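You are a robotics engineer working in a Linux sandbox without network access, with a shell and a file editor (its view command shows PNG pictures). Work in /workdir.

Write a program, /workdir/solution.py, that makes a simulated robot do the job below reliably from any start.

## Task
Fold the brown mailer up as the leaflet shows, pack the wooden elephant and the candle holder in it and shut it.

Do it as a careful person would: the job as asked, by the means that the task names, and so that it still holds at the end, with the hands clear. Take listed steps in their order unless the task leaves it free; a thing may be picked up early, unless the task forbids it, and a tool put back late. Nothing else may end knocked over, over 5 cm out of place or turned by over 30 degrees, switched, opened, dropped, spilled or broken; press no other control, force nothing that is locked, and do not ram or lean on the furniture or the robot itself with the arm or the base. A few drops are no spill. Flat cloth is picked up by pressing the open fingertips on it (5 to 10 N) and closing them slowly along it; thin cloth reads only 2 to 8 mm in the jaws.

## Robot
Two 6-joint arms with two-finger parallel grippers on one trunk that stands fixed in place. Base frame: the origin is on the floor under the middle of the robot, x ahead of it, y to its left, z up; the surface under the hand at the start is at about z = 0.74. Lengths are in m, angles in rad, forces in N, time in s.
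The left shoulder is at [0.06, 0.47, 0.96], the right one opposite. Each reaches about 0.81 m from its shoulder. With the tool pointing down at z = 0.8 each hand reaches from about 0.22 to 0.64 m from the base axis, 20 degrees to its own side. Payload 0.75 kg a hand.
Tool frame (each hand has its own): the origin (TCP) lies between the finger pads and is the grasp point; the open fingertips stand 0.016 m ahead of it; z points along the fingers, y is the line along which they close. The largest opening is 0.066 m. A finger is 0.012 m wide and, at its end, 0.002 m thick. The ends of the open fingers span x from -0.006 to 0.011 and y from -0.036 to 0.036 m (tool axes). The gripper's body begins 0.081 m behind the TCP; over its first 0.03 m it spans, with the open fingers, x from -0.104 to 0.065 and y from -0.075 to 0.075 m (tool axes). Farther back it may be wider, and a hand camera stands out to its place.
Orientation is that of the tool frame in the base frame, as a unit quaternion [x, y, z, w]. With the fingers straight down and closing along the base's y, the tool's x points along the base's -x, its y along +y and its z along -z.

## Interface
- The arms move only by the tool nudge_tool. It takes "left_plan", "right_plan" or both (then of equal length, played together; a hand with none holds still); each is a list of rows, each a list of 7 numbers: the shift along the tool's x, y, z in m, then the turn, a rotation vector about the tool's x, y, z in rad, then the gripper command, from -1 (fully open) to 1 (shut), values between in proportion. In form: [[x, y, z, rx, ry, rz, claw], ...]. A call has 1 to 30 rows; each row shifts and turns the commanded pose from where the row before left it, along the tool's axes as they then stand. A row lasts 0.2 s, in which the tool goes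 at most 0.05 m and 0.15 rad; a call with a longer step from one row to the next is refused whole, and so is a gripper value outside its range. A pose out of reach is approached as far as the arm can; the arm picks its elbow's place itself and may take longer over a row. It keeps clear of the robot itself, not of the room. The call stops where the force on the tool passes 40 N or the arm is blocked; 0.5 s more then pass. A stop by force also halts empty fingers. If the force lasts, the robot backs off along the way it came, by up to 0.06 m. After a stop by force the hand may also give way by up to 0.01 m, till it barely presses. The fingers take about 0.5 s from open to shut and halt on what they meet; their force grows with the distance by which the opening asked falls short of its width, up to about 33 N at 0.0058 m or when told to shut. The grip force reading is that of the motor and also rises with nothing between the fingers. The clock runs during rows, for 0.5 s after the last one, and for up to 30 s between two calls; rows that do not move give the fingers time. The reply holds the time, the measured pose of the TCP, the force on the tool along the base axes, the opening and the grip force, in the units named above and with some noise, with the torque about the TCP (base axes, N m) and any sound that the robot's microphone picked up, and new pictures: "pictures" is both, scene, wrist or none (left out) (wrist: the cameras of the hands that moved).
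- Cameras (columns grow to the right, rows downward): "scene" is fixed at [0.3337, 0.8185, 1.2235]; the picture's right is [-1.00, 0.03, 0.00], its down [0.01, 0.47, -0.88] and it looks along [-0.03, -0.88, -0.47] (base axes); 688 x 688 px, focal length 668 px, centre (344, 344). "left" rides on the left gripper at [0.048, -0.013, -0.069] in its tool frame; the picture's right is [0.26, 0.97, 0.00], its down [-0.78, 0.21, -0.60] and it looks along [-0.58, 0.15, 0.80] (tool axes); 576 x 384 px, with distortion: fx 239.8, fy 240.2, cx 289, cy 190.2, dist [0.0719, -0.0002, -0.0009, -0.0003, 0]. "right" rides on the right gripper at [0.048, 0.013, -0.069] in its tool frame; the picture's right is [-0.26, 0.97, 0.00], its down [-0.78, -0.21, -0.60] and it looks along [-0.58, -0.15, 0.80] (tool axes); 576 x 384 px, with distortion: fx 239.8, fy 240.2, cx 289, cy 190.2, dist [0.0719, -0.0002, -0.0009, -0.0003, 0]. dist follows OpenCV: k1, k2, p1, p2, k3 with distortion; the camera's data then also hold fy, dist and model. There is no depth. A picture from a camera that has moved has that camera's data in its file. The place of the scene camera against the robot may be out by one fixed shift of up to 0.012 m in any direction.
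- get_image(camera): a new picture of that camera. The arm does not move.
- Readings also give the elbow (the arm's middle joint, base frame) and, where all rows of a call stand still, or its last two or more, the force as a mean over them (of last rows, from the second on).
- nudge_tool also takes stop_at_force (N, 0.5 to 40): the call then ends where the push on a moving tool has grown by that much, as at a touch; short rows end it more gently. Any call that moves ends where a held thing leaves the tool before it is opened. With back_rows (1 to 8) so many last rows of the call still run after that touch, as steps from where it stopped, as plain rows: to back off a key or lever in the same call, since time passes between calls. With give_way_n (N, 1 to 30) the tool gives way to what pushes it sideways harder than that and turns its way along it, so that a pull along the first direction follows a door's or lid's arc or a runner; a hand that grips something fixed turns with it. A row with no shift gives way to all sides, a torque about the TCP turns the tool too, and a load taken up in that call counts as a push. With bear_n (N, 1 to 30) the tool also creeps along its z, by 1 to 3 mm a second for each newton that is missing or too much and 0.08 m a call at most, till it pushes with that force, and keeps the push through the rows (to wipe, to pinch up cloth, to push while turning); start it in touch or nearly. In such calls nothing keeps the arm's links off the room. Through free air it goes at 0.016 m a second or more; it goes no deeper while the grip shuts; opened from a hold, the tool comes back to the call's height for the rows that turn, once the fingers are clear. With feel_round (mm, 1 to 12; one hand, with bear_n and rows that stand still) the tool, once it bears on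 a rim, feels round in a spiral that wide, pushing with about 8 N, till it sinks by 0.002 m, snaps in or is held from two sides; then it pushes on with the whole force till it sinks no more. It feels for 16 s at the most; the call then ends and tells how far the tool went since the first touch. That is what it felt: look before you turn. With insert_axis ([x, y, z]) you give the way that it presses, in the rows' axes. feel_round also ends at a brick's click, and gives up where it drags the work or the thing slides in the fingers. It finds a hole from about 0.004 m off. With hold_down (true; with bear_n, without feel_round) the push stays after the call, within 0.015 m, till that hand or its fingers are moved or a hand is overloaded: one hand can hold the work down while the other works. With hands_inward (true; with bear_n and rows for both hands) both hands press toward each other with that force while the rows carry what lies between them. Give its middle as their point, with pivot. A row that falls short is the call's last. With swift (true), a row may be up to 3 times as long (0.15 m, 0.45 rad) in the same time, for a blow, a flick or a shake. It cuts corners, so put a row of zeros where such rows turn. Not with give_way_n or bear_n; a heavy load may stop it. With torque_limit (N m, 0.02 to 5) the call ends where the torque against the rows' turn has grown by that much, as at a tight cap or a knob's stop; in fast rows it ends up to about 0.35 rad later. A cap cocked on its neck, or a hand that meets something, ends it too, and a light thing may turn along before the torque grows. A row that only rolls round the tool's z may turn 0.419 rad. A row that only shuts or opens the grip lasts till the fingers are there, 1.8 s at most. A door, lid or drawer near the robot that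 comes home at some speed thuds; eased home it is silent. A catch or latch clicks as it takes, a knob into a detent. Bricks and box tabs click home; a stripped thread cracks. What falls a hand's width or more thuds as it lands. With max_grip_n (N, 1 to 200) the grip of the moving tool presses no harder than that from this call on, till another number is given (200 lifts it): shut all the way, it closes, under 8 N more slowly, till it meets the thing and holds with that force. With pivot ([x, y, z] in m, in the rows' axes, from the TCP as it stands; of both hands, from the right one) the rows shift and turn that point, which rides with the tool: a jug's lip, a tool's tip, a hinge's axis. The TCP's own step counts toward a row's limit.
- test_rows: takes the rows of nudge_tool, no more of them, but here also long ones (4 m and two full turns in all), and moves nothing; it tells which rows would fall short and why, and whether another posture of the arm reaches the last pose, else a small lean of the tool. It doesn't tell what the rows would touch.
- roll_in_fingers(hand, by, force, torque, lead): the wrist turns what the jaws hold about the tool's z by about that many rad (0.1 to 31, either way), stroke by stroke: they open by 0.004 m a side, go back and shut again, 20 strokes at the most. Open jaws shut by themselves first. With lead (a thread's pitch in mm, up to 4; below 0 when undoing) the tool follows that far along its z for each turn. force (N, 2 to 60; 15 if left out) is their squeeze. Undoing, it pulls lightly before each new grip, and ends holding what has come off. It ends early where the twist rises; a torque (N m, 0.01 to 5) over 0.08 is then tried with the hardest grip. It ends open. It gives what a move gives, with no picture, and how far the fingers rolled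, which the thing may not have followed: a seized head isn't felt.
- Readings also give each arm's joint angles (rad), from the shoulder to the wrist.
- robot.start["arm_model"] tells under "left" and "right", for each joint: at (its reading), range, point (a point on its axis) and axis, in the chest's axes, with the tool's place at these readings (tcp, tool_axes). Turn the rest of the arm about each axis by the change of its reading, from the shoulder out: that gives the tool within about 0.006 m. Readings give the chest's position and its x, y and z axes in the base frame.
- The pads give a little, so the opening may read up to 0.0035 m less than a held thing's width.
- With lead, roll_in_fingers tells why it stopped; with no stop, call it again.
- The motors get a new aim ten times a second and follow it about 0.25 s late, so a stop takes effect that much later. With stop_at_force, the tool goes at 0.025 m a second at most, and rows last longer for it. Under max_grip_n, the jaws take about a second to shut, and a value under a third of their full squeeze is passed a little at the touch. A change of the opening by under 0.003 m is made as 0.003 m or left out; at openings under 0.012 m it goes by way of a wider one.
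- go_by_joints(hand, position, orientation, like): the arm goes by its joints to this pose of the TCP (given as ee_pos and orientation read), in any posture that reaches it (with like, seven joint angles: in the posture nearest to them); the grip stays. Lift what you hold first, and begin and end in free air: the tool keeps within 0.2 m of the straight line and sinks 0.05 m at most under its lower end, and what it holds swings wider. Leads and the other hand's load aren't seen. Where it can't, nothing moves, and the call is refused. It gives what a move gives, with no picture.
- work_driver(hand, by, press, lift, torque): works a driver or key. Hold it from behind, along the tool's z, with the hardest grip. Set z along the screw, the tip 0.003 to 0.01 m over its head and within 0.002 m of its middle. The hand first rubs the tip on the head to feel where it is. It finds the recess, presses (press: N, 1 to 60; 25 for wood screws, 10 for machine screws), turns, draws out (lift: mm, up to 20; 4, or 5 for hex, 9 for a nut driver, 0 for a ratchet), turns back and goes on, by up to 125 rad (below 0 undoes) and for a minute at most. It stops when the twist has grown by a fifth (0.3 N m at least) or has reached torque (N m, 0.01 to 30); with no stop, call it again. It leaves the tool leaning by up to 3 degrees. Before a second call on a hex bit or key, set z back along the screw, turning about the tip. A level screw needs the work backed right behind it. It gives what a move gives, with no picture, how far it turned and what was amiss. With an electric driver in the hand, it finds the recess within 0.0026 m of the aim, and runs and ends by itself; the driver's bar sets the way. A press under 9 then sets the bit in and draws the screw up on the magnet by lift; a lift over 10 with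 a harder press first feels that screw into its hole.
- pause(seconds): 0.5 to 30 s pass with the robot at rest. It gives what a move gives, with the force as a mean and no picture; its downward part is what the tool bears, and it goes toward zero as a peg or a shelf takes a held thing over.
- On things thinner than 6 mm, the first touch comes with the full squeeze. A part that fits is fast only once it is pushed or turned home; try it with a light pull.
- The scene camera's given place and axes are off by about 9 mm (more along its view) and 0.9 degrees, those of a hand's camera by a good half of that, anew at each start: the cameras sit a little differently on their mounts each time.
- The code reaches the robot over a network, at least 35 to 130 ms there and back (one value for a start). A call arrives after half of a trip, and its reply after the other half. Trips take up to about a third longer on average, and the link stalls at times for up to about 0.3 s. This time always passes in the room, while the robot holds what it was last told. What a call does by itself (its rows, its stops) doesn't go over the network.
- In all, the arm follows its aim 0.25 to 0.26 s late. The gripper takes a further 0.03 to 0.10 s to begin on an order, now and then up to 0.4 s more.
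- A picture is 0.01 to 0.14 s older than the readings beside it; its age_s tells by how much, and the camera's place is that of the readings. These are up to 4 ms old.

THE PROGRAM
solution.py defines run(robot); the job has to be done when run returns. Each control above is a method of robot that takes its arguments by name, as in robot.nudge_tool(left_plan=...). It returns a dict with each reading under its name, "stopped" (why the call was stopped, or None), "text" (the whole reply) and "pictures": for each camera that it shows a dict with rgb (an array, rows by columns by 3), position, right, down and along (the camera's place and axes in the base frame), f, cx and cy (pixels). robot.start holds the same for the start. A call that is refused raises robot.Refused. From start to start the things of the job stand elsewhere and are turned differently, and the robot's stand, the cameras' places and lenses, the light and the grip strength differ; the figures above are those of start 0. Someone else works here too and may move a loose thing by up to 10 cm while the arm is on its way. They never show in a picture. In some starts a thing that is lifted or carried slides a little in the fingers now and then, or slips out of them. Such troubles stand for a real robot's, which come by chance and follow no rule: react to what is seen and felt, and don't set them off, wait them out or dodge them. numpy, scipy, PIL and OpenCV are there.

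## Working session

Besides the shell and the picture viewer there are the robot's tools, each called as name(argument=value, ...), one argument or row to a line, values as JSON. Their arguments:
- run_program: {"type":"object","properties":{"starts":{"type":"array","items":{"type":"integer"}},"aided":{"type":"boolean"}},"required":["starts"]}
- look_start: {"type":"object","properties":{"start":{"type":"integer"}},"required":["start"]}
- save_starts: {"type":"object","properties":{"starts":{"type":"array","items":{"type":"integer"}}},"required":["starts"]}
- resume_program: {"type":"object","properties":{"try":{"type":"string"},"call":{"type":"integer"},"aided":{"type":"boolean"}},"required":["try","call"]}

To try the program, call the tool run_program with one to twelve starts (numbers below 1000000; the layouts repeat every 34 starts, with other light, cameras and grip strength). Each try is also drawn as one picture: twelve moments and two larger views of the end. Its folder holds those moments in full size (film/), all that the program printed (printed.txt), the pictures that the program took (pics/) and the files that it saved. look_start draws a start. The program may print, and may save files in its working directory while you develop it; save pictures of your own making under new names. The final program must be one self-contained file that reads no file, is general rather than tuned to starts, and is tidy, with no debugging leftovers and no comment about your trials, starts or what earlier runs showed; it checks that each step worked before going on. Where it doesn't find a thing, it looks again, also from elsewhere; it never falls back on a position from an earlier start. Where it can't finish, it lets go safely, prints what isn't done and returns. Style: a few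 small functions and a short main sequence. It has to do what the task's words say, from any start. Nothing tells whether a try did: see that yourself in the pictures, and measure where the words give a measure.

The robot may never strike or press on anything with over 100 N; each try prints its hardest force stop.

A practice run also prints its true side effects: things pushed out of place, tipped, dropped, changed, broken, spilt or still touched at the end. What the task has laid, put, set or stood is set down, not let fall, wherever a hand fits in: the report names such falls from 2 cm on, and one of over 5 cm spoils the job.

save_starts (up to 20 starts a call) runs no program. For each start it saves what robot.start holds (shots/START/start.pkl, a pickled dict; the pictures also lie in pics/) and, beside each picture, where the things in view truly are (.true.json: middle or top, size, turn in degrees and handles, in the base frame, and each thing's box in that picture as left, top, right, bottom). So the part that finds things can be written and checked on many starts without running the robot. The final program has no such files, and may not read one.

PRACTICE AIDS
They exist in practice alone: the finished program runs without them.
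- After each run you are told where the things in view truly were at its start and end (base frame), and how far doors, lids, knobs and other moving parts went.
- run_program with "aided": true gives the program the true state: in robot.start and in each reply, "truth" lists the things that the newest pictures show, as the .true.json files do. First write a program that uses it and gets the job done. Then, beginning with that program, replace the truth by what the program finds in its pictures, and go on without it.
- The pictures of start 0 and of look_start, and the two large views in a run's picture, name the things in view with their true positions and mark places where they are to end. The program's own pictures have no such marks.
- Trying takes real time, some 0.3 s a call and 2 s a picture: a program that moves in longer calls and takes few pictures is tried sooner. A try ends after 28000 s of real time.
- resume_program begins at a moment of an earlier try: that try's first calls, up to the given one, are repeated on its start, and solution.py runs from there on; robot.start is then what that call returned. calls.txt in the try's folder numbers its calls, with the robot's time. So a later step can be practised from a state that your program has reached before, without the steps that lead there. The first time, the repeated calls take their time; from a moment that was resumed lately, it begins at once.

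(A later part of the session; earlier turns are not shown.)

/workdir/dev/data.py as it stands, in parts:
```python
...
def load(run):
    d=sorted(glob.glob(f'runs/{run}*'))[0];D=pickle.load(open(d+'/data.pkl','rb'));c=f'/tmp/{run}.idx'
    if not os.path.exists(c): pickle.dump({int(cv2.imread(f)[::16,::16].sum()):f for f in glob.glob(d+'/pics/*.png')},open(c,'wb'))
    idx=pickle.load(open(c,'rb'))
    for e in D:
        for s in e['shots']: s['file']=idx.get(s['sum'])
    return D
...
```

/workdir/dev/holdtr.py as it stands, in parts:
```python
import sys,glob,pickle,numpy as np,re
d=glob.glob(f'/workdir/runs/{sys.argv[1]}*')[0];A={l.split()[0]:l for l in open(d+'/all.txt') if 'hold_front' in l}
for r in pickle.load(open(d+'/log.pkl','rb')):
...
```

run_program(
  starts=[102,106,109,112,115,118,121,124,127,133],
  aided=false,
)

```text
start 102: the program ran to its end; ended at 1388 s after 825 calls; force stops 0; side effects: none; picture: runs/089_start102/film.png
truly, at the start (base frame, m): brown mailer middle [0.241, -0.037, 0.741], turned -86.0 degrees; wooden elephant middle [0.362, 0.354, 0.748], turned 130.0 degrees; brown mailer inside top [0.245, -0.037, 0.743], turned -86.0 degrees; candle holder middle [0.346, -0.295, 0.75], turned -88.0 degrees; brown mailer left back ear middle [0.321, 0.085, 0.741], turned to 0.0 degrees (shut 90.0, open 0.0); brown mailer right back ear middle [0.337, -0.146, 0.741], turned to 0.0 degrees (shut 90.0, open 0.0); brown mailer left wall top middle [0.23, 0.121, 0.741], turned to 0.0 degrees (shut 90.0, open 0.0); brown mailer left inner wall middle [0.228, 0.154, 0.741], turned to 0.0 degrees (shut 90.0, open 0.0); brown mailer left outer wall middle [0.232, 0.087, 0.741], turned to -0.0 degrees (shut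 90.0, open 0.0); brown mailer right outer wall middle [0.25, -0.161, 0.741], turned to -0.0 degrees (shut 90.0, open 0.0); brown mailer left lid wing middle [0.412, 0.08, 0.741], turned to 0.0 degrees (shut 90.0, open 0.0); brown mailer right wall top middle [0.252, -0.194, 0.741], turned to 0.0 degrees (shut 90.0, open 0.0); brown mailer right inner wall middle [0.255, -0.228, 0.741], turned to 0.0 degrees (shut 90.0, open 0.0); brown mailer right lid wing middle [0.427, -0.128, 0.741], turned to 0.0 degrees (shut 90.0, open 0.0); brown mailer back wall middle [0.331, -0.03, 0.741], turned to -0.0 degrees (shut 90.0, open 0.0); brown mailer lid middle [0.418, -0.024, 0.741], turned to -0.0 degrees (shut 90.0, open 0.0)
truly, at the end (base frame, m): brown mailer middle [0.359, -0.007, 0.741], turned -91.0 degrees; brown mailer right wall top middle [0.358, -0.098, 0.803], turned to 87.5 degrees (shut 90.0, open 0.0); brown mailer left wall top middle [0.36, 0.083, 0.803], turned to 87.2 degrees (shut 90.0, open 0.0); brown mailer right inner wall middle [0.358, -0.094, 0.773], turned to 91.9 degrees (shut 90.0, open 0.0); brown mailer lid middle [0.359, -0.007, 0.8], turned to 91.5 degrees (shut 90.0, open 0.0); brown mailer left lid wing middle [0.36, 0.073, 0.778], turned to 93.9 degrees (shut 90.0, open 0.0); brown mailer left outer wall middle [0.36, 0.086, 0.772], turned to 89.6 degrees (shut 90.0, open 0.0); brown mailer left inner wall middle [0.36, 0.079, 0.773], turned to 92.1 degrees (shut 90.0, open 0.0); brown mailer back wall middle [0.417, -0.008, 0.772], turned to 90.8 degrees (shut 90.0, open 0.0); brown mailer front wall middle [0.299, -0.007, 0.772], turned to 89.4 degrees (shut 90.0, open 0.0)
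truly, parts that move: brown mailer left back ear turns from 90 (shut) to 0 (open) degrees: 0 at the start, -47.2 to 167.8 on the way, 89.5 at the end; brown mailer right back ear turns from 90 (shut) to 0 (open) degrees: 0 at the start, -47.2 to 172 on the way, 89.5 at the end; brown mailer left wall top turns from 90 (shut) to 0 (open) degrees: 0 at the start, -0.1 to 88.3 on the way, 87.2 at the end; brown mailer left inner wall turns from 90 (shut) to 0 (open) degrees: 0 at the start, 0 to 111 on the way, 92.1 at the end; brown mailer left outer wall turns from 90 (shut) to 0 (open) degrees: -0 at the start, -0 to 90.6 on the way, 89.6 at the end; brown mailer right outer wall turns from 90 (shut) to 0 (open) degrees: -0 at the start, -0 to 90.4 on the way, 89.6 at the end; brown mailer left lid wing turns from 90 (shut) to 0 (open) degrees: 0 at the start, -20.1 to 160.3 on the way, 93.9 at the end; brown mailer right wall top turns from 90 (shut) to 0 (open) degrees: 0 at the start, -0.3 to 99.1 on the way, 87.5 at the end
The mailer is folded, packed and shut.

start 106: the program ran to its end; ended at 1383 s after 831 calls; force stops 0; side effects: none; picture: runs/089_start106/film.png
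truly, at the start (base frame, m): brown mailer middle [0.252, 0.057, 0.741], turned -55.0 degrees; wooden elephant middle [0.3, 0.363, 0.748], turned 56.0 degrees; brown mailer inside top [0.255, 0.059, 0.743], turned -55.0 degrees; candle holder middle [0.284, -0.232, 0.75], turned -73.0 degrees; brown mailer left lid wing middle [0.339, 0.244, 0.741], turned to 0.0 degrees (shut 90.0, open 0.0); brown mailer tuck flap middle [0.467, 0.206, 0.741], turned to -0.0 degrees (shut 90.0, open 0.0); brown mailer lid middle [0.398, 0.158, 0.741], turned to -0.0 degrees (shut 90.0, open 0.0); brown mailer left back ear middle [0.258, 0.203, 0.741], turned to 0.0 degrees (shut 90.0, open 0.0); brown mailer back wall middle [0.325, 0.108, 0.741], turned to -0.0 degrees (shut 90.0, open 0.0); brown mailer left outer wall middle [0.181, 0.159, 0.741], turned to -0.0 degrees (shut 90.0, open 0.0); brown mailer left wall top middle [0.162, 0.187, 0.741], turned to 0.0 degrees (shut 90.0, open 0.0); brown mailer right outer wall middle [0.322, -0.045, 0.741], turned to -0.0 degrees (shut 90.0, open 0.0); brown mailer left inner wall middle [0.143, 0.214, 0.741], turned to 0.0 degrees (shut 90.0, open 0.0); brown mailer right lid wing middle [0.458, 0.072, 0.741], turned to 0.0 degrees (shut 90.0, open 0.0); brown mailer right front ear middle [0.245, -0.089, 0.741], turned to -0.0 degrees (shut 90.0, open 0.0); brown mailer right wall top middle [0.341, -0.073, 0.741], turned to 0.0 degrees (shut 90.0, open 0.0)
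truly, at the end (base frame, m): brown mailer middle [0.363, -0.009, 0.741], turned -90.0 degrees; brown mailer right wall top middle [0.363, -0.099, 0.803], turned to 88.7 degrees (shut 90.0, open 0.0); brown mailer left wall top middle [0.364, 0.082, 0.803], turned to 87.0 degrees (shut 90.0, open 0.0); brown mailer right outer wall middle [0.363, -0.102, 0.772], turned to 89.5 degrees (shut 90.0, open 0.0); brown mailer right inner wall middle [0.363, -0.095, 0.773], turned to 90.7 degrees (shut 90.0, open 0.0); brown mailer left lid wing middle [0.364, 0.072, 0.778], turned to 94.2 degrees (shut 90.0, open 0.0); brown mailer left outer wall middle [0.364, 0.085, 0.772], turned to 89.6 degrees (shut 90.0, open 0.0); brown mailer left inner wall middle [0.364, 0.078, 0.773], turned to 92.3 degrees (shut 90.0, open 0.0); brown mailer lid middle [0.364, -0.009, 0.8], turned to 91.4 degrees (shut 90.0, open 0.0); brown mailer back wall middle [0.422, -0.009, 0.772], turned to 90.9 degrees (shut 90.0, open 0.0); brown mailer front wall middle [0.304, -0.008, 0.772], turned to 89.4 degrees (shut 90.0, open 0.0); brown mailer tuck flap middle [0.307, -0.008, 0.771], turned to 88.1 degrees (shut 90.0, open 0.0); mailer leaflet middle [0.692, 0.095, 0.873], turned -97.0 degrees
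truly, parts that move: brown mailer left lid wing turns from 90 (shut) to 0 (open) degrees: 0 at the start, -19.8 to 161.2 on the way, 94.2 at the end; brown mailer tuck flap turns from 90 (shut) to 0 (open) degrees: -0 at the start, -0 to 124.8 on the way, 88.1 at the end; brown mailer lid turns from 90 (shut) to 0 (open) degrees: -0 at the start, -0.6 to 91.5 on the way, 91.4 at the end; brown mailer left back ear turns from 90 (shut) to 0 (open) degrees: 0 at the start, -38.6 to 172 on the way, 89.5 at the end; brown mailer back wall turns from 90 (shut) to 0 (open) degrees: -0 at the start, -0 to 151.3 on the way, 90.9 at the end; brown mailer left outer wall turns from 90 (shut) to 0 (open) degrees: -0 at the start, -0 to 90.4 on the way, 89.6 at the end; brown mailer left wall top turns from 90 (shut) to 0 (open) degrees: 0 at the start, -0.1 to 91.8 on the way, 87 at the end; brown mailer right outer wall turns from 90 (shut) to 0 (open) degrees: -0 at the start, -0 to 90.5 on the way, 89.5 at the end
set the candle holder aside: something is in the way
The mailer is folded, packed and shut.

start 109: the program ran to its end; ended at 1371 s after 768 calls; force stops 0; side effects: none; picture: runs/089_start109/film.png
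truly, at the start (base frame, m): brown mailer middle [0.304, -0.154, 0.741], turned -108.0 degrees; wooden elephant middle [0.356, 0.292, 0.748], turned 174.0 degrees; brown mailer inside top [0.308, -0.155, 0.743], turned -108.0 degrees; candle holder middle [0.336, -0.397, 0.75], turned -98.0 degrees; brown mailer left wall top middle [0.354, -0.004, 0.741], turned to 0.0 degrees (shut 90.0, open 0.0); brown mailer left inner wall middle [0.364, 0.027, 0.741], turned to 0.0 degrees (shut 90.0, open 0.0); brown mailer left outer wall middle [0.343, -0.037, 0.741], turned to -0.0 degrees (shut 90.0, open 0.0); brown mailer left front ear middle [0.257, -0.016, 0.741], turned to -0.0 degrees (shut 90.0, open 0.0); brown mailer right lid wing middle [0.44, -0.31, 0.741], turned to 0.0 degrees (shut 90.0, open 0.0); brown mailer left back ear middle [0.424, -0.072, 0.741], turned to 0.0 degrees (shut 90.0, open 0.0); brown mailer right back ear middle [0.351, -0.292, 0.741], turned to 0.0 degrees (shut 90.0, open 0.0); brown mailer front wall middle [0.219, -0.126, 0.741], turned to 0.0 degrees (shut 90.0, open 0.0); brown mailer left lid wing middle [0.506, -0.111, 0.741], turned to 0.0 degrees (shut 90.0, open 0.0); brown mailer back wall middle [0.389, -0.182, 0.741], turned to -0.0 degrees (shut 90.0, open 0.0); brown mailer lid middle [0.472, -0.21, 0.741], turned to -0.0 degrees (shut 90.0, open 0.0); brown mailer right inner wall middle [0.244, -0.336, 0.741], turned to 0.0 degrees (shut 90.0, open 0.0)
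truly, at the end (base frame, m): brown mailer middle [0.361, -0.004, 0.741], turned -90.0 degrees; brown mailer right wall top middle [0.362, -0.095, 0.803], turned to 88.0 degrees (shut 90.0, open 0.0); brown mailer left wall top middle [0.361, 0.086, 0.803], turned to 87.1 degrees (shut 90.0, open 0.0); brown mailer right inner wall middle [0.362, -0.091, 0.773], turned to 91.3 degrees (shut 90.0, open 0.0); brown mailer lid middle [0.362, -0.004, 0.8], turned to 91.5 degrees (shut 90.0, open 0.0); brown mailer left lid wing middle [0.361, 0.076, 0.778], turned to 93.6 degrees (shut 90.0, open 0.0); brown mailer left outer wall middle [0.361, 0.089, 0.772], turned to 89.6 degrees (shut 90.0, open 0.0); brown mailer left inner wall middle [0.361, 0.082, 0.773], turned to 92.2 degrees (shut 90.0, open 0.0); brown mailer back wall middle [0.42, -0.004, 0.772], turned to 90.8 degrees (shut 90.0, open 0.0); brown mailer front wall middle [0.302, -0.005, 0.772], turned to 89.4 degrees (shut 90.0, open 0.0); brown mailer tuck flap middle [0.305, -0.005, 0.771], turned to 88.1 degrees (shut 90.0, open 0.0)
truly, parts that move: brown mailer left wall top turns from 90 (shut) to 0 (open) degrees: 0 at the start, 0 to 96.6 on the way, 87.1 at the end; brown mailer left inner wall turns from 90 (shut) to 0 (open) degrees: 0 at the start, 0 to 110.3 on the way, 92.2 at the end; brown mailer left outer wall turns from 90 (shut) to 0 (open) degrees: -0 at the start, -0 to 90.4 on the way, 89.6 at the end; brown mailer left front ear turns from 90 (shut) to 0 (open) degrees: -0 at the start, -0 to 147.8 on the way, 89.5 at the end; brown mailer right lid wing turns from 90 (shut) to 0 (open) degrees: 0 at the start, 0 to 160.5 on the way, 94.2 at the end; brown mailer left back ear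 turns from 90 (shut) to 0 (open) degrees: 0 at the start, -46.2 to 169.4 on the way, 89.5 at the end; brown mailer right back ear turns from 90 (shut) to 0 (open) degrees: 0 at the start, -46.2 to 171.4 on the way, 89.5 at the end; brown mailer front wall turns from 90 (shut) to 0 (open) degrees: 0 at the start, 0 to 94.5 on the way, 89.4 at the end
The mailer is folded, packed and shut.

start 112: the program ran to its end; ended at 1368 s after 796 calls; force stops 0; side effects: none; picture: runs/089_start112/film.png
truly, at the start (base frame, m): brown mailer middle [0.342, -0.065, 0.741], turned -68.0 degrees; wooden elephant middle [0.455, 0.29, 0.748], turned 40.0 degrees; brown mailer inside top [0.346, -0.064, 0.743], turned -68.0 degrees; candle holder middle [0.398, -0.348, 0.75], turned -94.0 degrees; brown mailer left back ear middle [0.38, 0.075, 0.741], turned to 0.0 degrees (shut 90.0, open 0.0); brown mailer left outer wall middle [0.295, 0.05, 0.741], turned to -0.0 degrees (shut 90.0, open 0.0); brown mailer left wall top middle [0.282, 0.081, 0.741], turned to 0.0 degrees (shut 90.0, open 0.0); brown mailer left inner wall middle [0.27, 0.112, 0.741], turned to 0.0 degrees (shut 90.0, open 0.0); brown mailer left lid wing middle [0.468, 0.099, 0.741], turned to 0.0 degrees (shut 90.0, open 0.0); brown mailer back wall middle [0.425, -0.031, 0.741], turned to -0.0 degrees (shut 90.0, open 0.0); brown mailer left front ear middle [0.217, 0.009, 0.741], turned to -0.0 degrees (shut 90.0, open 0.0); brown mailer lid middle [0.506, 0.002, 0.741], turned to -0.0 degrees (shut 90.0, open 0.0); brown mailer right inner wall middle [0.414, -0.242, 0.741], turned to 0.0 degrees (shut 90.0, open 0.0); brown mailer front wall middle [0.259, -0.099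, 0.741], turned to 0.0 degrees (shut 90.0, open 0.0); brown mailer right wall top middle [0.402, -0.212, 0.741], turned to 0.0 degrees (shut 90.0, open 0.0); brown mailer right outer wall middle [0.389, -0.18, 0.741], turned to -0.0 degrees (shut 90.0, open 0.0)
truly, at the end (base frame, m): brown mailer middle [0.362, -0.005, 0.741], turned -89.0 degrees; brown mailer right wall top middle [0.363, -0.095, 0.803], turned to 88.2 degrees (shut 90.0, open 0.0); brown mailer left wall top middle [0.361, 0.086, 0.803], turned to 88.0 degrees (shut 90.0, open 0.0); brown mailer right outer wall middle [0.363, -0.098, 0.772], turned to 89.5 degrees (shut 90.0, open 0.0); brown mailer right inner wall middle [0.363, -0.091, 0.773], turned to 91.1 degrees (shut 90.0, open 0.0); brown mailer left lid wing middle [0.362, 0.078, 0.778], turned to 89.0 degrees (shut 90.0, open 0.0); brown mailer left outer wall middle [0.361, 0.089, 0.772], turned to 89.5 degrees (shut 90.0, open 0.0); brown mailer lid middle [0.363, -0.005, 0.8], turned to 91.5 degrees (shut 90.0, open 0.0); brown mailer left inner wall middle [0.361, 0.082, 0.773], turned to 91.3 degrees (shut 90.0, open 0.0); brown mailer back wall middle [0.421, -0.004, 0.772], turned to 90.8 degrees (shut 90.0, open 0.0); brown mailer front wall middle [0.303, -0.005, 0.772], turned to 89.4 degrees (shut 90.0, open 0.0); brown mailer tuck flap middle [0.306, -0.005, 0.771], turned to 88.1 degrees (shut 90.0, open 0.0)
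truly, parts that move: brown mailer left back ear turns from 90 (shut) to 0 (open) degrees: 0 at the start, -45.2 to 169.7 on the way, 89.5 at the end; brown mailer left outer wall turns from 90 (shut) to 0 (open) degrees: -0 at the start, -0 to 90.4 on the way, 89.5 at the end; brown mailer left wall top turns from 90 (shut) to 0 (open) degrees: 0 at the start, -0.1 to 95.7 on the way, 88 at the end; brown mailer left inner wall turns from 90 (shut) to 0 (open) degrees: 0 at the start, 0 to 108 on the way, 91.3 at the end; brown mailer left lid wing turns from 90 (shut) to 0 (open) degrees: 0 at the start, -18.1 to 157.2 on the way, 89 at the end; brown mailer back wall turns from 90 (shut) to 0 (open) degrees: -0 at the start, -0 to 153.2 on the way, 90.8 at the end; brown mailer left front ear turns from 90 (shut) to 0 (open) degrees: -0 at the start, -0 to 151.5 on the way, 89.5 at the end; brown mailer lid turns from 90 (shut) to 0 (open) degrees: -0 at the start, -1 to 91.5 on the way, 91.5 at the end
The mailer is folded, packed and shut.

start 115: the program ran to its end; ended at 1374 s after 796 calls; force stops 0; side effects: none; picture: runs/089_start115/film.png
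truly, at the start (base frame, m): brown mailer middle [0.288, 0.063, 0.741], turned -56.0 degrees; wooden elephant middle [0.381, 0.389, 0.748], turned 78.0 degrees; brown mailer inside top [0.291, 0.065, 0.743], turned -56.0 degrees; candle holder middle [0.349, -0.239, 0.75], turned -123.0 degrees; brown mailer left lid wing middle [0.379, 0.249, 0.741], turned to 0.0 degrees (shut 90.0, open 0.0); brown mailer tuck flap middle [0.506, 0.208, 0.741], turned to -0.0 degrees (shut 90.0, open 0.0); brown mailer right wall top middle [0.375, -0.068, 0.741], turned to 0.0 degrees (shut 90.0, open 0.0); brown mailer right outer wall middle [0.357, -0.04, 0.741], turned to -0.0 degrees (shut 90.0, open 0.0); brown mailer right inner wall middle [0.394, -0.096, 0.741], turned to 0.0 degrees (shut 90.0, open 0.0); brown mailer right front ear middle [0.279, -0.082, 0.741], turned to -0.0 degrees (shut 90.0, open 0.0); brown mailer lid middle [0.436, 0.161, 0.741], turned to -0.0 degrees (shut 90.0, open 0.0); brown mailer right back ear middle [0.426, 0.015, 0.741], turned to 0.0 degrees (shut 90.0, open 0.0); brown mailer left back ear middle [0.298, 0.209, 0.741], turned to 0.0 degrees (shut 90.0, open 0.0); brown mailer front wall middle [0.214, 0.014, 0.741], turned to 0.0 degrees (shut 90.0, open 0.0); brown mailer back wall middle [0.363, 0.113, 0.741], turned to -0.0 degrees (shut 90.0, open 0.0); brown mailer right lid wing middle [0.495, 0.075, 0.741], turned to 0.0 degrees (shut 90.0, open 0.0)
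truly, at the end (base frame, m): brown mailer middle [0.358, -0.008, 0.741], turned -90.0 degrees; brown mailer right wall top middle [0.358, -0.098, 0.803], turned to 87.4 degrees (shut 90.0, open 0.0); brown mailer left wall top middle [0.358, 0.083, 0.803], turned to 87.2 degrees (shut 90.0, open 0.0); brown mailer right outer wall middle [0.358, -0.101, 0.772], turned to 89.6 degrees (shut 90.0, open 0.0); brown mailer right inner wall middle [0.358, -0.094, 0.773], turned to 91.9 degrees (shut 90.0, open 0.0); brown mailer left lid wing middle [0.358, 0.072, 0.778], turned to 95.1 degrees (shut 90.0, open 0.0); brown mailer left outer wall middle [0.358, 0.086, 0.772], turned to 89.6 degrees (shut 90.0, open 0.0); brown mailer left inner wall middle [0.358, 0.079, 0.773], turned to 92.1 degrees (shut 90.0, open 0.0); brown mailer lid middle [0.359, -0.008, 0.8], turned to 91.5 degrees (shut 90.0, open 0.0); brown mailer back wall middle [0.416, -0.008, 0.772], turned to 90.8 degrees (shut 90.0, open 0.0); brown mailer front wall middle [0.299, -0.008, 0.772], turned to 89.4 degrees (shut 90.0, open 0.0); brown mailer tuck flap middle [0.302, -0.008, 0.771], turned to 88.1 degrees (shut 90.0, open 0.0)
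truly, parts that move: brown mailer left lid wing turns from 90 (shut) to 0 (open) degrees: 0 at the start, -21.6 to 162 on the way, 95.1 at the end; brown mailer tuck flap turns from 90 (shut) to 0 (open) degrees: -0 at the start, -0 to 120.3 on the way, 88.1 at the end; brown mailer right wall top turns from 90 (shut) to 0 (open) degrees: 0 at the start, -0.3 to 99.2 on the way, 87.4 at the end; brown mailer right outer wall turns from 90 (shut) to 0 (open) degrees: -0 at the start, -0 to 90.4 on the way, 89.6 at the end; brown mailer right inner wall turns from 90 (shut) to 0 (open) degrees: 0 at the start, 0 to 110.3 on the way, 91.9 at the end; brown mailer right front ear turns from 90 (shut) to 0 (open) degrees: -0 at the start, -0 to 153.8 on the way, 89.5 at the end; brown mailer lid turns from 90 (shut) to 0 (open) degrees: -0 at the start, -0.8 to 91.5 on the way, 91.5 at the end; brown mailer right back ear turns from 90 (shut) to 0 (open) degrees: 0 at the start, -44.1 to 172 on the way, 89.5 at the end
The mailer is folded, packed and shut.

start 118: the program ran to its end; ended at 1410 s after 815 calls; force stops 1, the hardest at 40 N; side effects: none; picture: runs/089_start118/film.png
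truly, at the start (base frame, m): brown mailer middle [0.282, -0.049, 0.741], turned -114.0 degrees; wooden elephant middle [0.343, 0.301, 0.748], turned 178.0 degrees; brown mailer inside top [0.285, -0.05, 0.743], turned -114.0 degrees; candle holder middle [0.339, -0.33, 0.75], turned -110.0 degrees; brown mailer right lid wing middle [0.401, -0.217, 0.741], turned to 0.0 degrees (shut 90.0, open 0.0); brown mailer right back ear middle [0.314, -0.191, 0.741], turned to 0.0 degrees (shut 90.0, open 0.0); brown mailer left front ear middle [0.249, 0.093, 0.741], turned to -0.0 degrees (shut 90.0, open 0.0); brown mailer left outer wall middle [0.332, 0.064, 0.741], turned to -0.0 degrees (shut 90.0, open 0.0); brown mailer lid middle [0.443, -0.122, 0.741], turned to -0.0 degrees (shut 90.0, open 0.0); brown mailer left wall top middle [0.346, 0.095, 0.741], turned to 0.0 degrees (shut 90.0, open 0.0); brown mailer back wall middle [0.363, -0.086, 0.741], turned to -0.0 degrees (shut 90.0, open 0.0); brown mailer left inner wall middle [0.36, 0.126, 0.741], turned to 0.0 degrees (shut 90.0, open 0.0); brown mailer right outer wall middle [0.231, -0.162, 0.741], turned to -0.0 degrees (shut 90.0, open 0.0); brown mailer right wall top middle [0.217, -0.193, 0.741], turned to 0.0 degrees (shut 90.0, open 0.0); brown mailer front wall middle [0.2, -0.012, 0.741], turned to 0.0 degrees (shut 90.0, open 0.0); brown mailer right inner wall middle [0.203, -0.223, 0.741], turned to 0.0 degrees (shut 90.0, open 0.0)
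truly, at the end (base frame, m): brown mailer middle [0.359, -0.013, 0.741], turned -90.0 degrees; brown mailer right wall top middle [0.359, -0.103, 0.803], turned to 87.4 degrees (shut 90.0, open 0.0); brown mailer left wall top middle [0.359, 0.077, 0.803], turned to 87.1 degrees (shut 90.0, open 0.0); brown mailer right outer wall middle [0.359, -0.107, 0.772], turned to 89.6 degrees (shut 90.0, open 0.0); brown mailer right inner wall middle [0.359, -0.1, 0.773], turned to 91.9 degrees (shut 90.0, open 0.0); brown mailer left lid wing middle [0.359, 0.067, 0.778], turned to 93.8 degrees (shut 90.0, open 0.0); brown mailer left outer wall middle [0.359, 0.08, 0.772], turned to 89.6 degrees (shut 90.0, open 0.0); brown mailer lid middle [0.359, -0.013, 0.8], turned to 91.3 degrees (shut 90.0, open 0.0); brown mailer left inner wall middle [0.359, 0.073, 0.773], turned to 92.2 degrees (shut 90.0, open 0.0); brown mailer back wall middle [0.417, -0.013, 0.772], turned to 91.0 degrees (shut 90.0, open 0.0); brown mailer front wall middle [0.299, -0.013, 0.772], turned to 89.3 degrees (shut 90.0, open 0.0)
truly, parts that move: brown mailer right lid wing turns from 90 (shut) to 0 (open) degrees: 0 at the start, 0 to 158.9 on the way, 93.1 at the end; brown mailer right back ear turns from 90 (shut) to 0 (open) degrees: 0 at the start, -49.5 to 172 on the way, 89.5 at the end; brown mailer left front ear turns from 90 (shut) to 0 (open) degrees: -0 at the start, -0 to 150.3 on the way, 89.5 at the end; brown mailer left outer wall turns from 90 (shut) to 0 (open) degrees: -0 at the start, -0 to 90.2 on the way, 89.6 at the end; brown mailer lid turns from 90 (shut) to 0 (open) degrees: -0 at the start, -0.5 to 91.3 on the way, 91.3 at the end; brown mailer left wall top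 turns from 90 (shut) to 0 (open) degrees: 0 at the start, -0.1 to 98.9 on the way, 87.1 at the end; brown mailer back wall turns from 90 (shut) to 0 (open) degrees: -0 at the start, -0 to 154.4 on the way, 91 at the end; brown mailer left inner wall turns from 90 (shut) to 0 (open) degrees: 0 at the start, 0 to 110.7 on the way, 92.2 at the end
latch the left inner wall: stopped in row 2 (left hand): the force on the tool passed its limit at 40 N (the readings are from after the stop); the commanded pose is now the measured one
The mailer is folded, packed and shut.

start 121: the program ran to its end; ended at 1372 s after 827 calls; force stops 0; side effects: none; picture: runs/089_start121/film.png
truly, at the start (base frame, m): brown mailer middle [0.267, -0.023, 0.741], turned -125.0 degrees; wooden elephant middle [0.352, 0.285, 0.748], turned -19.0 degrees; brown mailer inside top [0.27, -0.025, 0.743], turned -125.0 degrees; candle holder middle [0.338, -0.356, 0.75], turned -96.0 degrees; brown mailer left inner wall middle [0.376, 0.134, 0.741], turned to 0.0 degrees (shut 90.0, open 0.0); brown mailer left wall top middle [0.357, 0.107, 0.741], turned to 0.0 degrees (shut 90.0, open 0.0); brown mailer left outer wall middle [0.338, 0.079, 0.741], turned to -0.0 degrees (shut 90.0, open 0.0); brown mailer left front ear middle [0.261, 0.123, 0.741], turned to -0.0 degrees (shut 90.0, open 0.0); brown mailer left back ear middle [0.405, 0.023, 0.741], turned to 0.0 degrees (shut 90.0, open 0.0); brown mailer right back ear middle [0.273, -0.168, 0.741], turned to 0.0 degrees (shut 90.0, open 0.0); brown mailer back wall middle [0.341, -0.074, 0.741], turned to -0.0 degrees (shut 90.0, open 0.0); brown mailer right lid wing middle [0.354, -0.21, 0.741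], turned to 0.0 degrees (shut 90.0, open 0.0); brown mailer lid middle [0.413, -0.124, 0.741], turned to -0.0 degrees (shut 90.0, open 0.0); brown mailer left lid wing middle [0.473, -0.038, 0.741], turned to 0.0 degrees (shut 90.0, open 0.0); brown mailer right outer wall middle [0.196, -0.124, 0.741], turned to -0.0 degrees (shut 90.0, open 0.0); brown mailer front wall middle [0.194, 0.028, 0.741], turned to 0.0 degrees (shut 90.0, open 0.0)
truly, at the end (base frame, m): brown mailer middle [0.361, -0.017, 0.741], turned -91.0 degrees; brown mailer right wall top middle [0.36, -0.107, 0.803], turned to 87.3 degrees (shut 90.0, open 0.0); brown mailer left wall top middle [0.362, 0.074, 0.803], turned to 87.1 degrees (shut 90.0, open 0.0); brown mailer right outer wall middle [0.36, -0.11, 0.772], turned to 89.6 degrees (shut 90.0, open 0.0); brown mailer right inner wall middle [0.36, -0.103, 0.773], turned to 92.0 degrees (shut 90.0, open 0.0); brown mailer left lid wing middle [0.363, 0.064, 0.778], turned to 94.0 degrees (shut 90.0, open 0.0); brown mailer lid middle [0.362, -0.017, 0.8], turned to 91.5 degrees (shut 90.0, open 0.0); brown mailer left outer wall middle [0.362, 0.077, 0.772], turned to 89.6 degrees (shut 90.0, open 0.0); brown mailer left inner wall middle [0.362, 0.07, 0.773], turned to 92.2 degrees (shut 90.0, open 0.0); brown mailer back wall middle [0.42, -0.017, 0.772], turned to 90.8 degrees (shut 90.0, open 0.0); brown mailer front wall middle [0.302, -0.016, 0.772], turned to 89.3 degrees (shut 90.0, open 0.0); brown mailer tuck flap middle [0.305, -0.016, 0.771], turned to 88.1 degrees (shut 90.0, open 0.0)
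truly, parts that move: brown mailer left inner wall turns from 90 (shut) to 0 (open) degrees: 0 at the start, 0 to 111.1 on the way, 92.2 at the end; brown mailer left wall top turns from 90 (shut) to 0 (open) degrees: 0 at the start, -0.1 to 94.4 on the way, 87.1 at the end; brown mailer left outer wall turns from 90 (shut) to 0 (open) degrees: -0 at the start, -0 to 90.5 on the way, 89.6 at the end; brown mailer left front ear turns from 90 (shut) to 0 (open) degrees: -0 at the start, -0 to 151.3 on the way, 89.5 at the end; brown mailer left back ear turns from 90 (shut) to 0 (open) degrees: 0 at the start, -40.5 to 169.8 on the way, 89.5 at the end; brown mailer right back ear turns from 90 (shut) to 0 (open) degrees: 0 at the start, -40.5 to 172 on the way, 89.5 at the end; brown mailer back wall turns from 90 (shut) to 0 (open) degrees: -0 at the start, -0 to 151.9 on the way, 90.8 at the end; brown mailer right lid wing turns from 90 (shut) to 0 (open) degrees: 0 at the start, 0 to 158.3 on the way, 92.8 at the end
pack the wooden elephant: the wooden elephant has slipped out
The mailer is folded, packed and shut.

start 124: the program ran to its end; ended at 1374 s after 772 calls; force stops 0; side effects: none; picture: runs/089_start124/film.png
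truly, at the start (base frame, m): brown mailer middle [0.294, 0.028, 0.741], turned -85.0 degrees; wooden elephant middle [0.352, 0.386, 0.748], turned 142.0 degrees; brown mailer inside top [0.298, 0.028, 0.743], turned -85.0 degrees; candle holder middle [0.401, -0.245, 0.75], turned -121.0 degrees; brown mailer right outer wall middle [0.305, -0.096, 0.741], turned to -0.0 degrees (shut 90.0, open 0.0); brown mailer right wall top middle [0.308, -0.129, 0.741], turned to 0.0 degrees (shut 90.0, open 0.0); brown mailer right front ear middle [0.216, -0.095, 0.741], turned to -0.0 degrees (shut 90.0, open 0.0); brown mailer right inner wall middle [0.311, -0.163, 0.741], turned to 0.0 degrees (shut 90.0, open 0.0); brown mailer left inner wall middle [0.278, 0.218, 0.741], turned to 0.0 degrees (shut 90.0, open 0.0); brown mailer left back ear middle [0.373, 0.151, 0.741], turned to 0.0 degrees (shut 90.0, open 0.0); brown mailer right back ear middle [0.392, -0.08, 0.741], turned to 0.0 degrees (shut 90.0, open 0.0); brown mailer left lid wing middle [0.463, 0.147, 0.741], turned to 0.0 degrees (shut 90.0, open 0.0); brown mailer front wall middle [0.206, 0.02, 0.741], turned to 0.0 degrees (shut 90.0, open 0.0); brown mailer left wall top middle [0.281, 0.185, 0.741], turned to 0.0 degrees (shut 90.0, open 0.0); brown mailer back wall middle [0.384, 0.035, 0.741], turned to -0.0 degrees (shut 90.0, open 0.0); brown mailer left outer wall middle [0.284, 0.151, 0.741], turned to -0.0 degrees (shut 90.0, open 0.0)
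truly, at the end (base frame, m): brown mailer middle [0.358, -0.009, 0.741], turned -90.0 degrees; brown mailer right wall top middle [0.358, -0.099, 0.803], turned to 88.0 degrees (shut 90.0, open 0.0); brown mailer left wall top middle [0.359, 0.081, 0.803], turned to 87.0 degrees (shut 90.0, open 0.0); brown mailer right inner wall middle [0.358, -0.096, 0.773], turned to 91.4 degrees (shut 90.0, open 0.0); brown mailer left lid wing middle [0.359, 0.071, 0.778], turned to 93.1 degrees (shut 90.0, open 0.0); brown mailer left outer wall middle [0.359, 0.084, 0.772], turned to 89.6 degrees (shut 90.0, open 0.0); brown mailer left inner wall middle [0.359, 0.077, 0.773], turned to 92.3 degrees (shut 90.0, open 0.0); brown mailer lid middle [0.359, -0.009, 0.8], turned to 91.5 degrees (shut 90.0, open 0.0); brown mailer back wall middle [0.417, -0.01, 0.772], turned to 90.8 degrees (shut 90.0, open 0.0); brown mailer front wall middle [0.299, -0.009, 0.772], turned to 89.3 degrees (shut 90.0, open 0.0)
truly, parts that move: brown mailer right outer wall turns from 90 (shut) to 0 (open) degrees: -0 at the start, -0 to 90.4 on the way, 89.5 at the end; brown mailer right wall top turns from 90 (shut) to 0 (open) degrees: 0 at the start, -0.5 to 99.2 on the way, 88 at the end; brown mailer right front ear turns from 90 (shut) to 0 (open) degrees: -0 at the start, -0 to 156.1 on the way, 89.5 at the end; brown mailer right inner wall turns from 90 (shut) to 0 (open) degrees: 0 at the start, 0 to 106.7 on the way, 91.4 at the end; brown mailer left inner wall turns from 90 (shut) to 0 (open) degrees: 0 at the start, -0.1 to 109.2 on the way, 92.3 at the end; brown mailer left back ear turns from 90 (shut) to 0 (open) degrees: 0 at the start, -42 to 171 on the way, 89.5 at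 the end; brown mailer right back ear turns from 90 (shut) to 0 (open) degrees: 0 at the start, -42 to 166.9 on the way, 89.5 at the end; brown mailer left lid wing turns from 90 (shut) to 0 (open) degrees: 0 at the start, -20.1 to 158.8 on the way, 93.1 at the end
The mailer is folded, packed and shut.

start 127: the program ran to its end; ended at 1495 s after 855 calls; force stops 0; side effects: none; picture: runs/089_start127/film.png
truly, at the start (base frame, m): brown mailer middle [0.366, 0.056, 0.741], turned -55.0 degrees; wooden elephant middle [0.399, 0.365, 0.748], turned -127.0 degrees; brown mailer inside top [0.369, 0.058, 0.743], turned -55.0 degrees; candle holder middle [0.383, -0.206, 0.75], turned -73.0 degrees; brown mailer left back ear middle [0.372, 0.202, 0.741], turned to 0.0 degrees (shut 90.0, open 0.0); brown mailer left outer wall middle [0.295, 0.158, 0.741], turned to -0.0 degrees (shut 90.0, open 0.0); brown mailer left wall top middle [0.276, 0.186, 0.741], turned to 0.0 degrees (shut 90.0, open 0.0); brown mailer left lid wing middle [0.453, 0.244, 0.741], turned to 0.0 degrees (shut 90.0, open 0.0); brown mailer left inner wall middle [0.257, 0.213, 0.741], turned to 0.0 degrees (shut 90.0, open 0.0); brown mailer back wall middle [0.44, 0.107, 0.741], turned to -0.0 degrees (shut 90.0, open 0.0); brown mailer lid middle [0.512, 0.157, 0.741], turned to -0.0 degrees (shut 90.0, open 0.0); brown mailer left front ear middle [0.227, 0.102, 0.741], turned to -0.0 degrees (shut 90.0, open 0.0); brown mailer right front ear middle [0.359, -0.089, 0.741], turned to -0.0 degrees (shut 90.0, open 0.0); brown mailer front wall middle [0.292, 0.005, 0.741], turned to 0.0 degrees (shut 90.0, open 0.0); brown mailer tuck flap middle [0.581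, 0.205, 0.741], turned to -0.0 degrees (shut 90.0, open 0.0); brown mailer right outer wall middle [0.436, -0.046, 0.741], turned to -0.0 degrees (shut 90.0, open 0.0)
truly, at the end (base frame, m): brown mailer middle [0.356, -0.01, 0.741], turned -89.0 degrees; brown mailer right wall top middle [0.358, -0.1, 0.803], turned to 87.4 degrees (shut 90.0, open 0.0); brown mailer left wall top middle [0.355, 0.08, 0.803], turned to 87.7 degrees (shut 90.0, open 0.0); brown mailer right outer wall middle [0.358, -0.103, 0.772], turned to 89.6 degrees (shut 90.0, open 0.0); brown mailer right inner wall middle [0.358, -0.096, 0.773], turned to 91.9 degrees (shut 90.0, open 0.0); brown mailer lid middle [0.357, -0.01, 0.8], turned to 91.5 degrees (shut 90.0, open 0.0); brown mailer left lid wing middle [0.356, 0.071, 0.778], turned to 93.1 degrees (shut 90.0, open 0.0); brown mailer left outer wall middle [0.355, 0.084, 0.772], turned to 89.5 degrees (shut 90.0, open 0.0); brown mailer left inner wall middle [0.355, 0.077, 0.773], turned to 91.6 degrees (shut 90.0, open 0.0); brown mailer back wall middle [0.415, -0.009, 0.772], turned to 90.8 degrees (shut 90.0, open 0.0); brown mailer front wall middle [0.297, -0.011, 0.772], turned to 89.4 degrees (shut 90.0, open 0.0)
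truly, parts that move: brown mailer left back ear turns from 90 (shut) to 0 (open) degrees: 0 at the start, -42.2 to 167.1 on the way, 89.5 at the end; brown mailer left outer wall turns from 90 (shut) to 0 (open) degrees: -0 at the start, -0 to 90.5 on the way, 89.5 at the end; brown mailer left wall top turns from 90 (shut) to 0 (open) degrees: 0 at the start, -0.1 to 91.9 on the way, 87.7 at the end; brown mailer left lid wing turns from 90 (shut) to 0 (open) degrees: 0 at the start, -23.4 to 158.8 on the way, 93.1 at the end; brown mailer left inner wall turns from 90 (shut) to 0 (open) degrees: 0 at the start, 0 to 110.9 on the way, 91.6 at the end; brown mailer back wall turns from 90 (shut) to 0 (open) degrees: -0 at the start, -0 to 152.3 on the way, 90.8 at the end; brown mailer lid turns from 90 (shut) to 0 (open) degrees: -0 at the start, -0.5 to 91.5 on the way, 91.5 at the end; brown mailer left front ear turns from 90 (shut) to 0 (open) degrees: -0 at the start, -0 to 151.6 on the way, 89.5 at the end
The mailer is folded, packed and shut.

start 133: the program ran to its end; ended at 1396 s after 818 calls; force stops 0; side effects: none; picture: runs/089_start133/film.png
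truly, at the start (base frame, m): brown mailer middle [0.309, 0.039, 0.741], turned -74.0 degrees; wooden elephant middle [0.398, 0.346, 0.748], turned -159.0 degrees; brown mailer inside top [0.313, 0.04, 0.743], turned -74.0 degrees; candle holder middle [0.346, -0.274, 0.75], turned -100.0 degrees; brown mailer right front ear middle [0.256, -0.097, 0.741], turned to -0.0 degrees (shut 90.0, open 0.0); brown mailer right outer wall middle [0.343, -0.081, 0.741], turned to -0.0 degrees (shut 90.0, open 0.0); brown mailer right wall top middle [0.352, -0.113, 0.741], turned to 0.0 degrees (shut 90.0, open 0.0); brown mailer left wall top middle [0.266, 0.191, 0.741], turned to 0.0 degrees (shut 90.0, open 0.0); brown mailer left outer wall middle [0.275, 0.158, 0.741], turned to -0.0 degrees (shut 90.0, open 0.0); brown mailer left back ear middle [0.362, 0.175, 0.741], turned to 0.0 degrees (shut 90.0, open 0.0); brown mailer left inner wall middle [0.257, 0.223, 0.741], turned to 0.0 degrees (shut 90.0, open 0.0); brown mailer right inner wall middle [0.361, -0.145, 0.741], turned to 0.0 degrees (shut 90.0, open 0.0); brown mailer front wall middle [0.223, 0.014, 0.741], turned to 0.0 degrees (shut 90.0, open 0.0); brown mailer left front ear middle [0.192, 0.126, 0.741], turned to -0.0 degrees (shut 90.0, open 0.0); brown mailer right back ear middle [0.425, -0.049, 0.741], turned to 0.0 degrees (shut 90.0, open 0.0); brown mailer left lid wing middle [0.452, 0.188, 0.741], turned to 0.0 degrees (shut 90.0, open 0.0)
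truly, at the end (base frame, m): brown mailer middle [0.36, -0.011, 0.741], turned -91.0 degrees; brown mailer right wall top middle [0.358, -0.101, 0.803], turned to 87.4 degrees (shut 90.0, open 0.0); brown mailer left wall top middle [0.362, 0.079, 0.803], turned to 87.7 degrees (shut 90.0, open 0.0); brown mailer right outer wall middle [0.358, -0.104, 0.772], turned to 89.6 degrees (shut 90.0, open 0.0); brown mailer right inner wall middle [0.358, -0.097, 0.773], turned to 92.0 degrees (shut 90.0, open 0.0); brown mailer left lid wing middle [0.362, 0.07, 0.778], turned to 92.9 degrees (shut 90.0, open 0.0); brown mailer left outer wall middle [0.362, 0.083, 0.772], turned to 89.6 degrees (shut 90.0, open 0.0); brown mailer left inner wall middle [0.362, 0.076, 0.773], turned to 91.6 degrees (shut 90.0, open 0.0); brown mailer lid middle [0.361, -0.011, 0.8], turned to 91.5 degrees (shut 90.0, open 0.0); brown mailer back wall middle [0.419, -0.012, 0.772], turned to 90.8 degrees (shut 90.0, open 0.0); brown mailer front wall middle [0.301, -0.01, 0.772], turned to 89.3 degrees (shut 90.0, open 0.0); brown mailer tuck flap middle [0.304, -0.01, 0.771], turned to 88.1 degrees (shut 90.0, open 0.0)
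truly, parts that move: brown mailer right front ear turns from 90 (shut) to 0 (open) degrees: -0 at the start, -0 to 152.7 on the way, 89.5 at the end; brown mailer right outer wall turns from 90 (shut) to 0 (open) degrees: -0 at the start, -0 to 90.4 on the way, 89.6 at the end; brown mailer right wall top turns from 90 (shut) to 0 (open) degrees: 0 at the start, -0.3 to 99.1 on the way, 87.4 at the end; brown mailer left wall top turns from 90 (shut) to 0 (open) degrees: 0 at the start, -0.1 to 91 on the way, 87.7 at the end; brown mailer left outer wall turns from 90 (shut) to 0 (open) degrees: -0 at the start, -0 to 90.4 on the way, 89.6 at the end; brown mailer left back ear turns from 90 (shut) to 0 (open) degrees: 0 at the start, -38.3 to 172 on the way, 89.5 at the end; brown mailer left inner wall turns from 90 (shut) to 0 (open) degrees: 0 at the start, 0 to 110 on the way, 91.6 at the end; brown mailer right inner wall turns from 90 (shut) to 0 (open) degrees: 0 at the start, 0 to 110.9 on the way, 92 at the end
The mailer is folded, packed and shut.
```

```bash
cd /workdir; ls runs/089_start121; ls runs/089_start121/pics | tail -30; tail -75 runs/089_start121/calls.txt | cut -c1-140 | head -30
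```

```text
calls.txt
film
film.png
pics
printed.txt
solution.py
783_right.json
783_right.png
791_left.json
791_left.png
796_right.json
796_right.png
808_left.json
808_left.png
811_left.json
811_left.png
826_left.json
826_left.png
829_left.json
829_left.png
845_left.json
845_left.png
848_left.json
848_left.png
855_left.json
855_left.png
861_right.json
861_right.png
879_left.json
879_left.png
882_left.json
882_left.png
886_right.json
886_right.png
889_right.json
889_right.png
752 1243.2 s go_by_joints
753 1244.4 s nudge_tool
754 1245.7 s nudge_tool
755 1247.5 s nudge_tool
756 1253.6 s nudge_tool
757 1256.2 s pause
758 1259.8 s nudge_tool
759 1261.1 s go_by_joints
760 1264.2 s go_by_joints
761 1265.7 s go_by_joints
762 1266.8 s nudge_tool
763 1267.9 s pause
764 1267.9 s get_image
765 1269.5 s go_by_joints
766 1270.5 s pause
767 1270.5 s get_image
768 1271.9 s go_by_joints
769 1277.8 s go_by_joints
770 1279.7 s go_by_joints
771 1280.9 s nudge_tool
772 1282.4 s nudge_tool
773 1286.6 s nudge_tool
774 1288.0 s nudge_tool
775 1293.5 s pause
776 1295.5 s nudge_tool
777 1297.3 s go_by_joints
778 1301.0 s go_by_joints
779 1302.4 s go_by_joints
780 1303.6 s nudge_tool
781 1304.6 s pause
```

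```bash
cd /workdir; cat > dev/endsheet.py <<'P'
# endsheet.py run : per start, the last right-hand picture before shutting and the last left-hand pictures after it
import sys,glob,cv2,numpy as np
rows=[]
for d in sorted(glob.glob(f'/workdir/runs/{sys.argv[1]}*')):
    P=sorted(glob.glob(d+'/pics/*.png'),key=lambda p:int(p.split('/')[-1].split('_')[0]))
    ims=[cv2.imread(p)[:300,90:490] for p in (P[-5],P[-3])]
    im=cv2.resize(np.hstack(ims),None,fx=.9,fy=.9,interpolation=cv2.INTER_AREA);cv2.putText(im,d.split('start')[1],(5,25),0,.9,(0,0,255),2);rows.append(im)
rows+=[0*rows[0]]*(len(rows)%2)
cv2.imwrite('/workdir/pics/end_%s.png'%sys.argv[1],np.vstack([np.hstack(rows[i:i+2]) for i in range(0,len(rows),2)]))
P
python dev/endsheet.py 089
```

```text
(no output)
```

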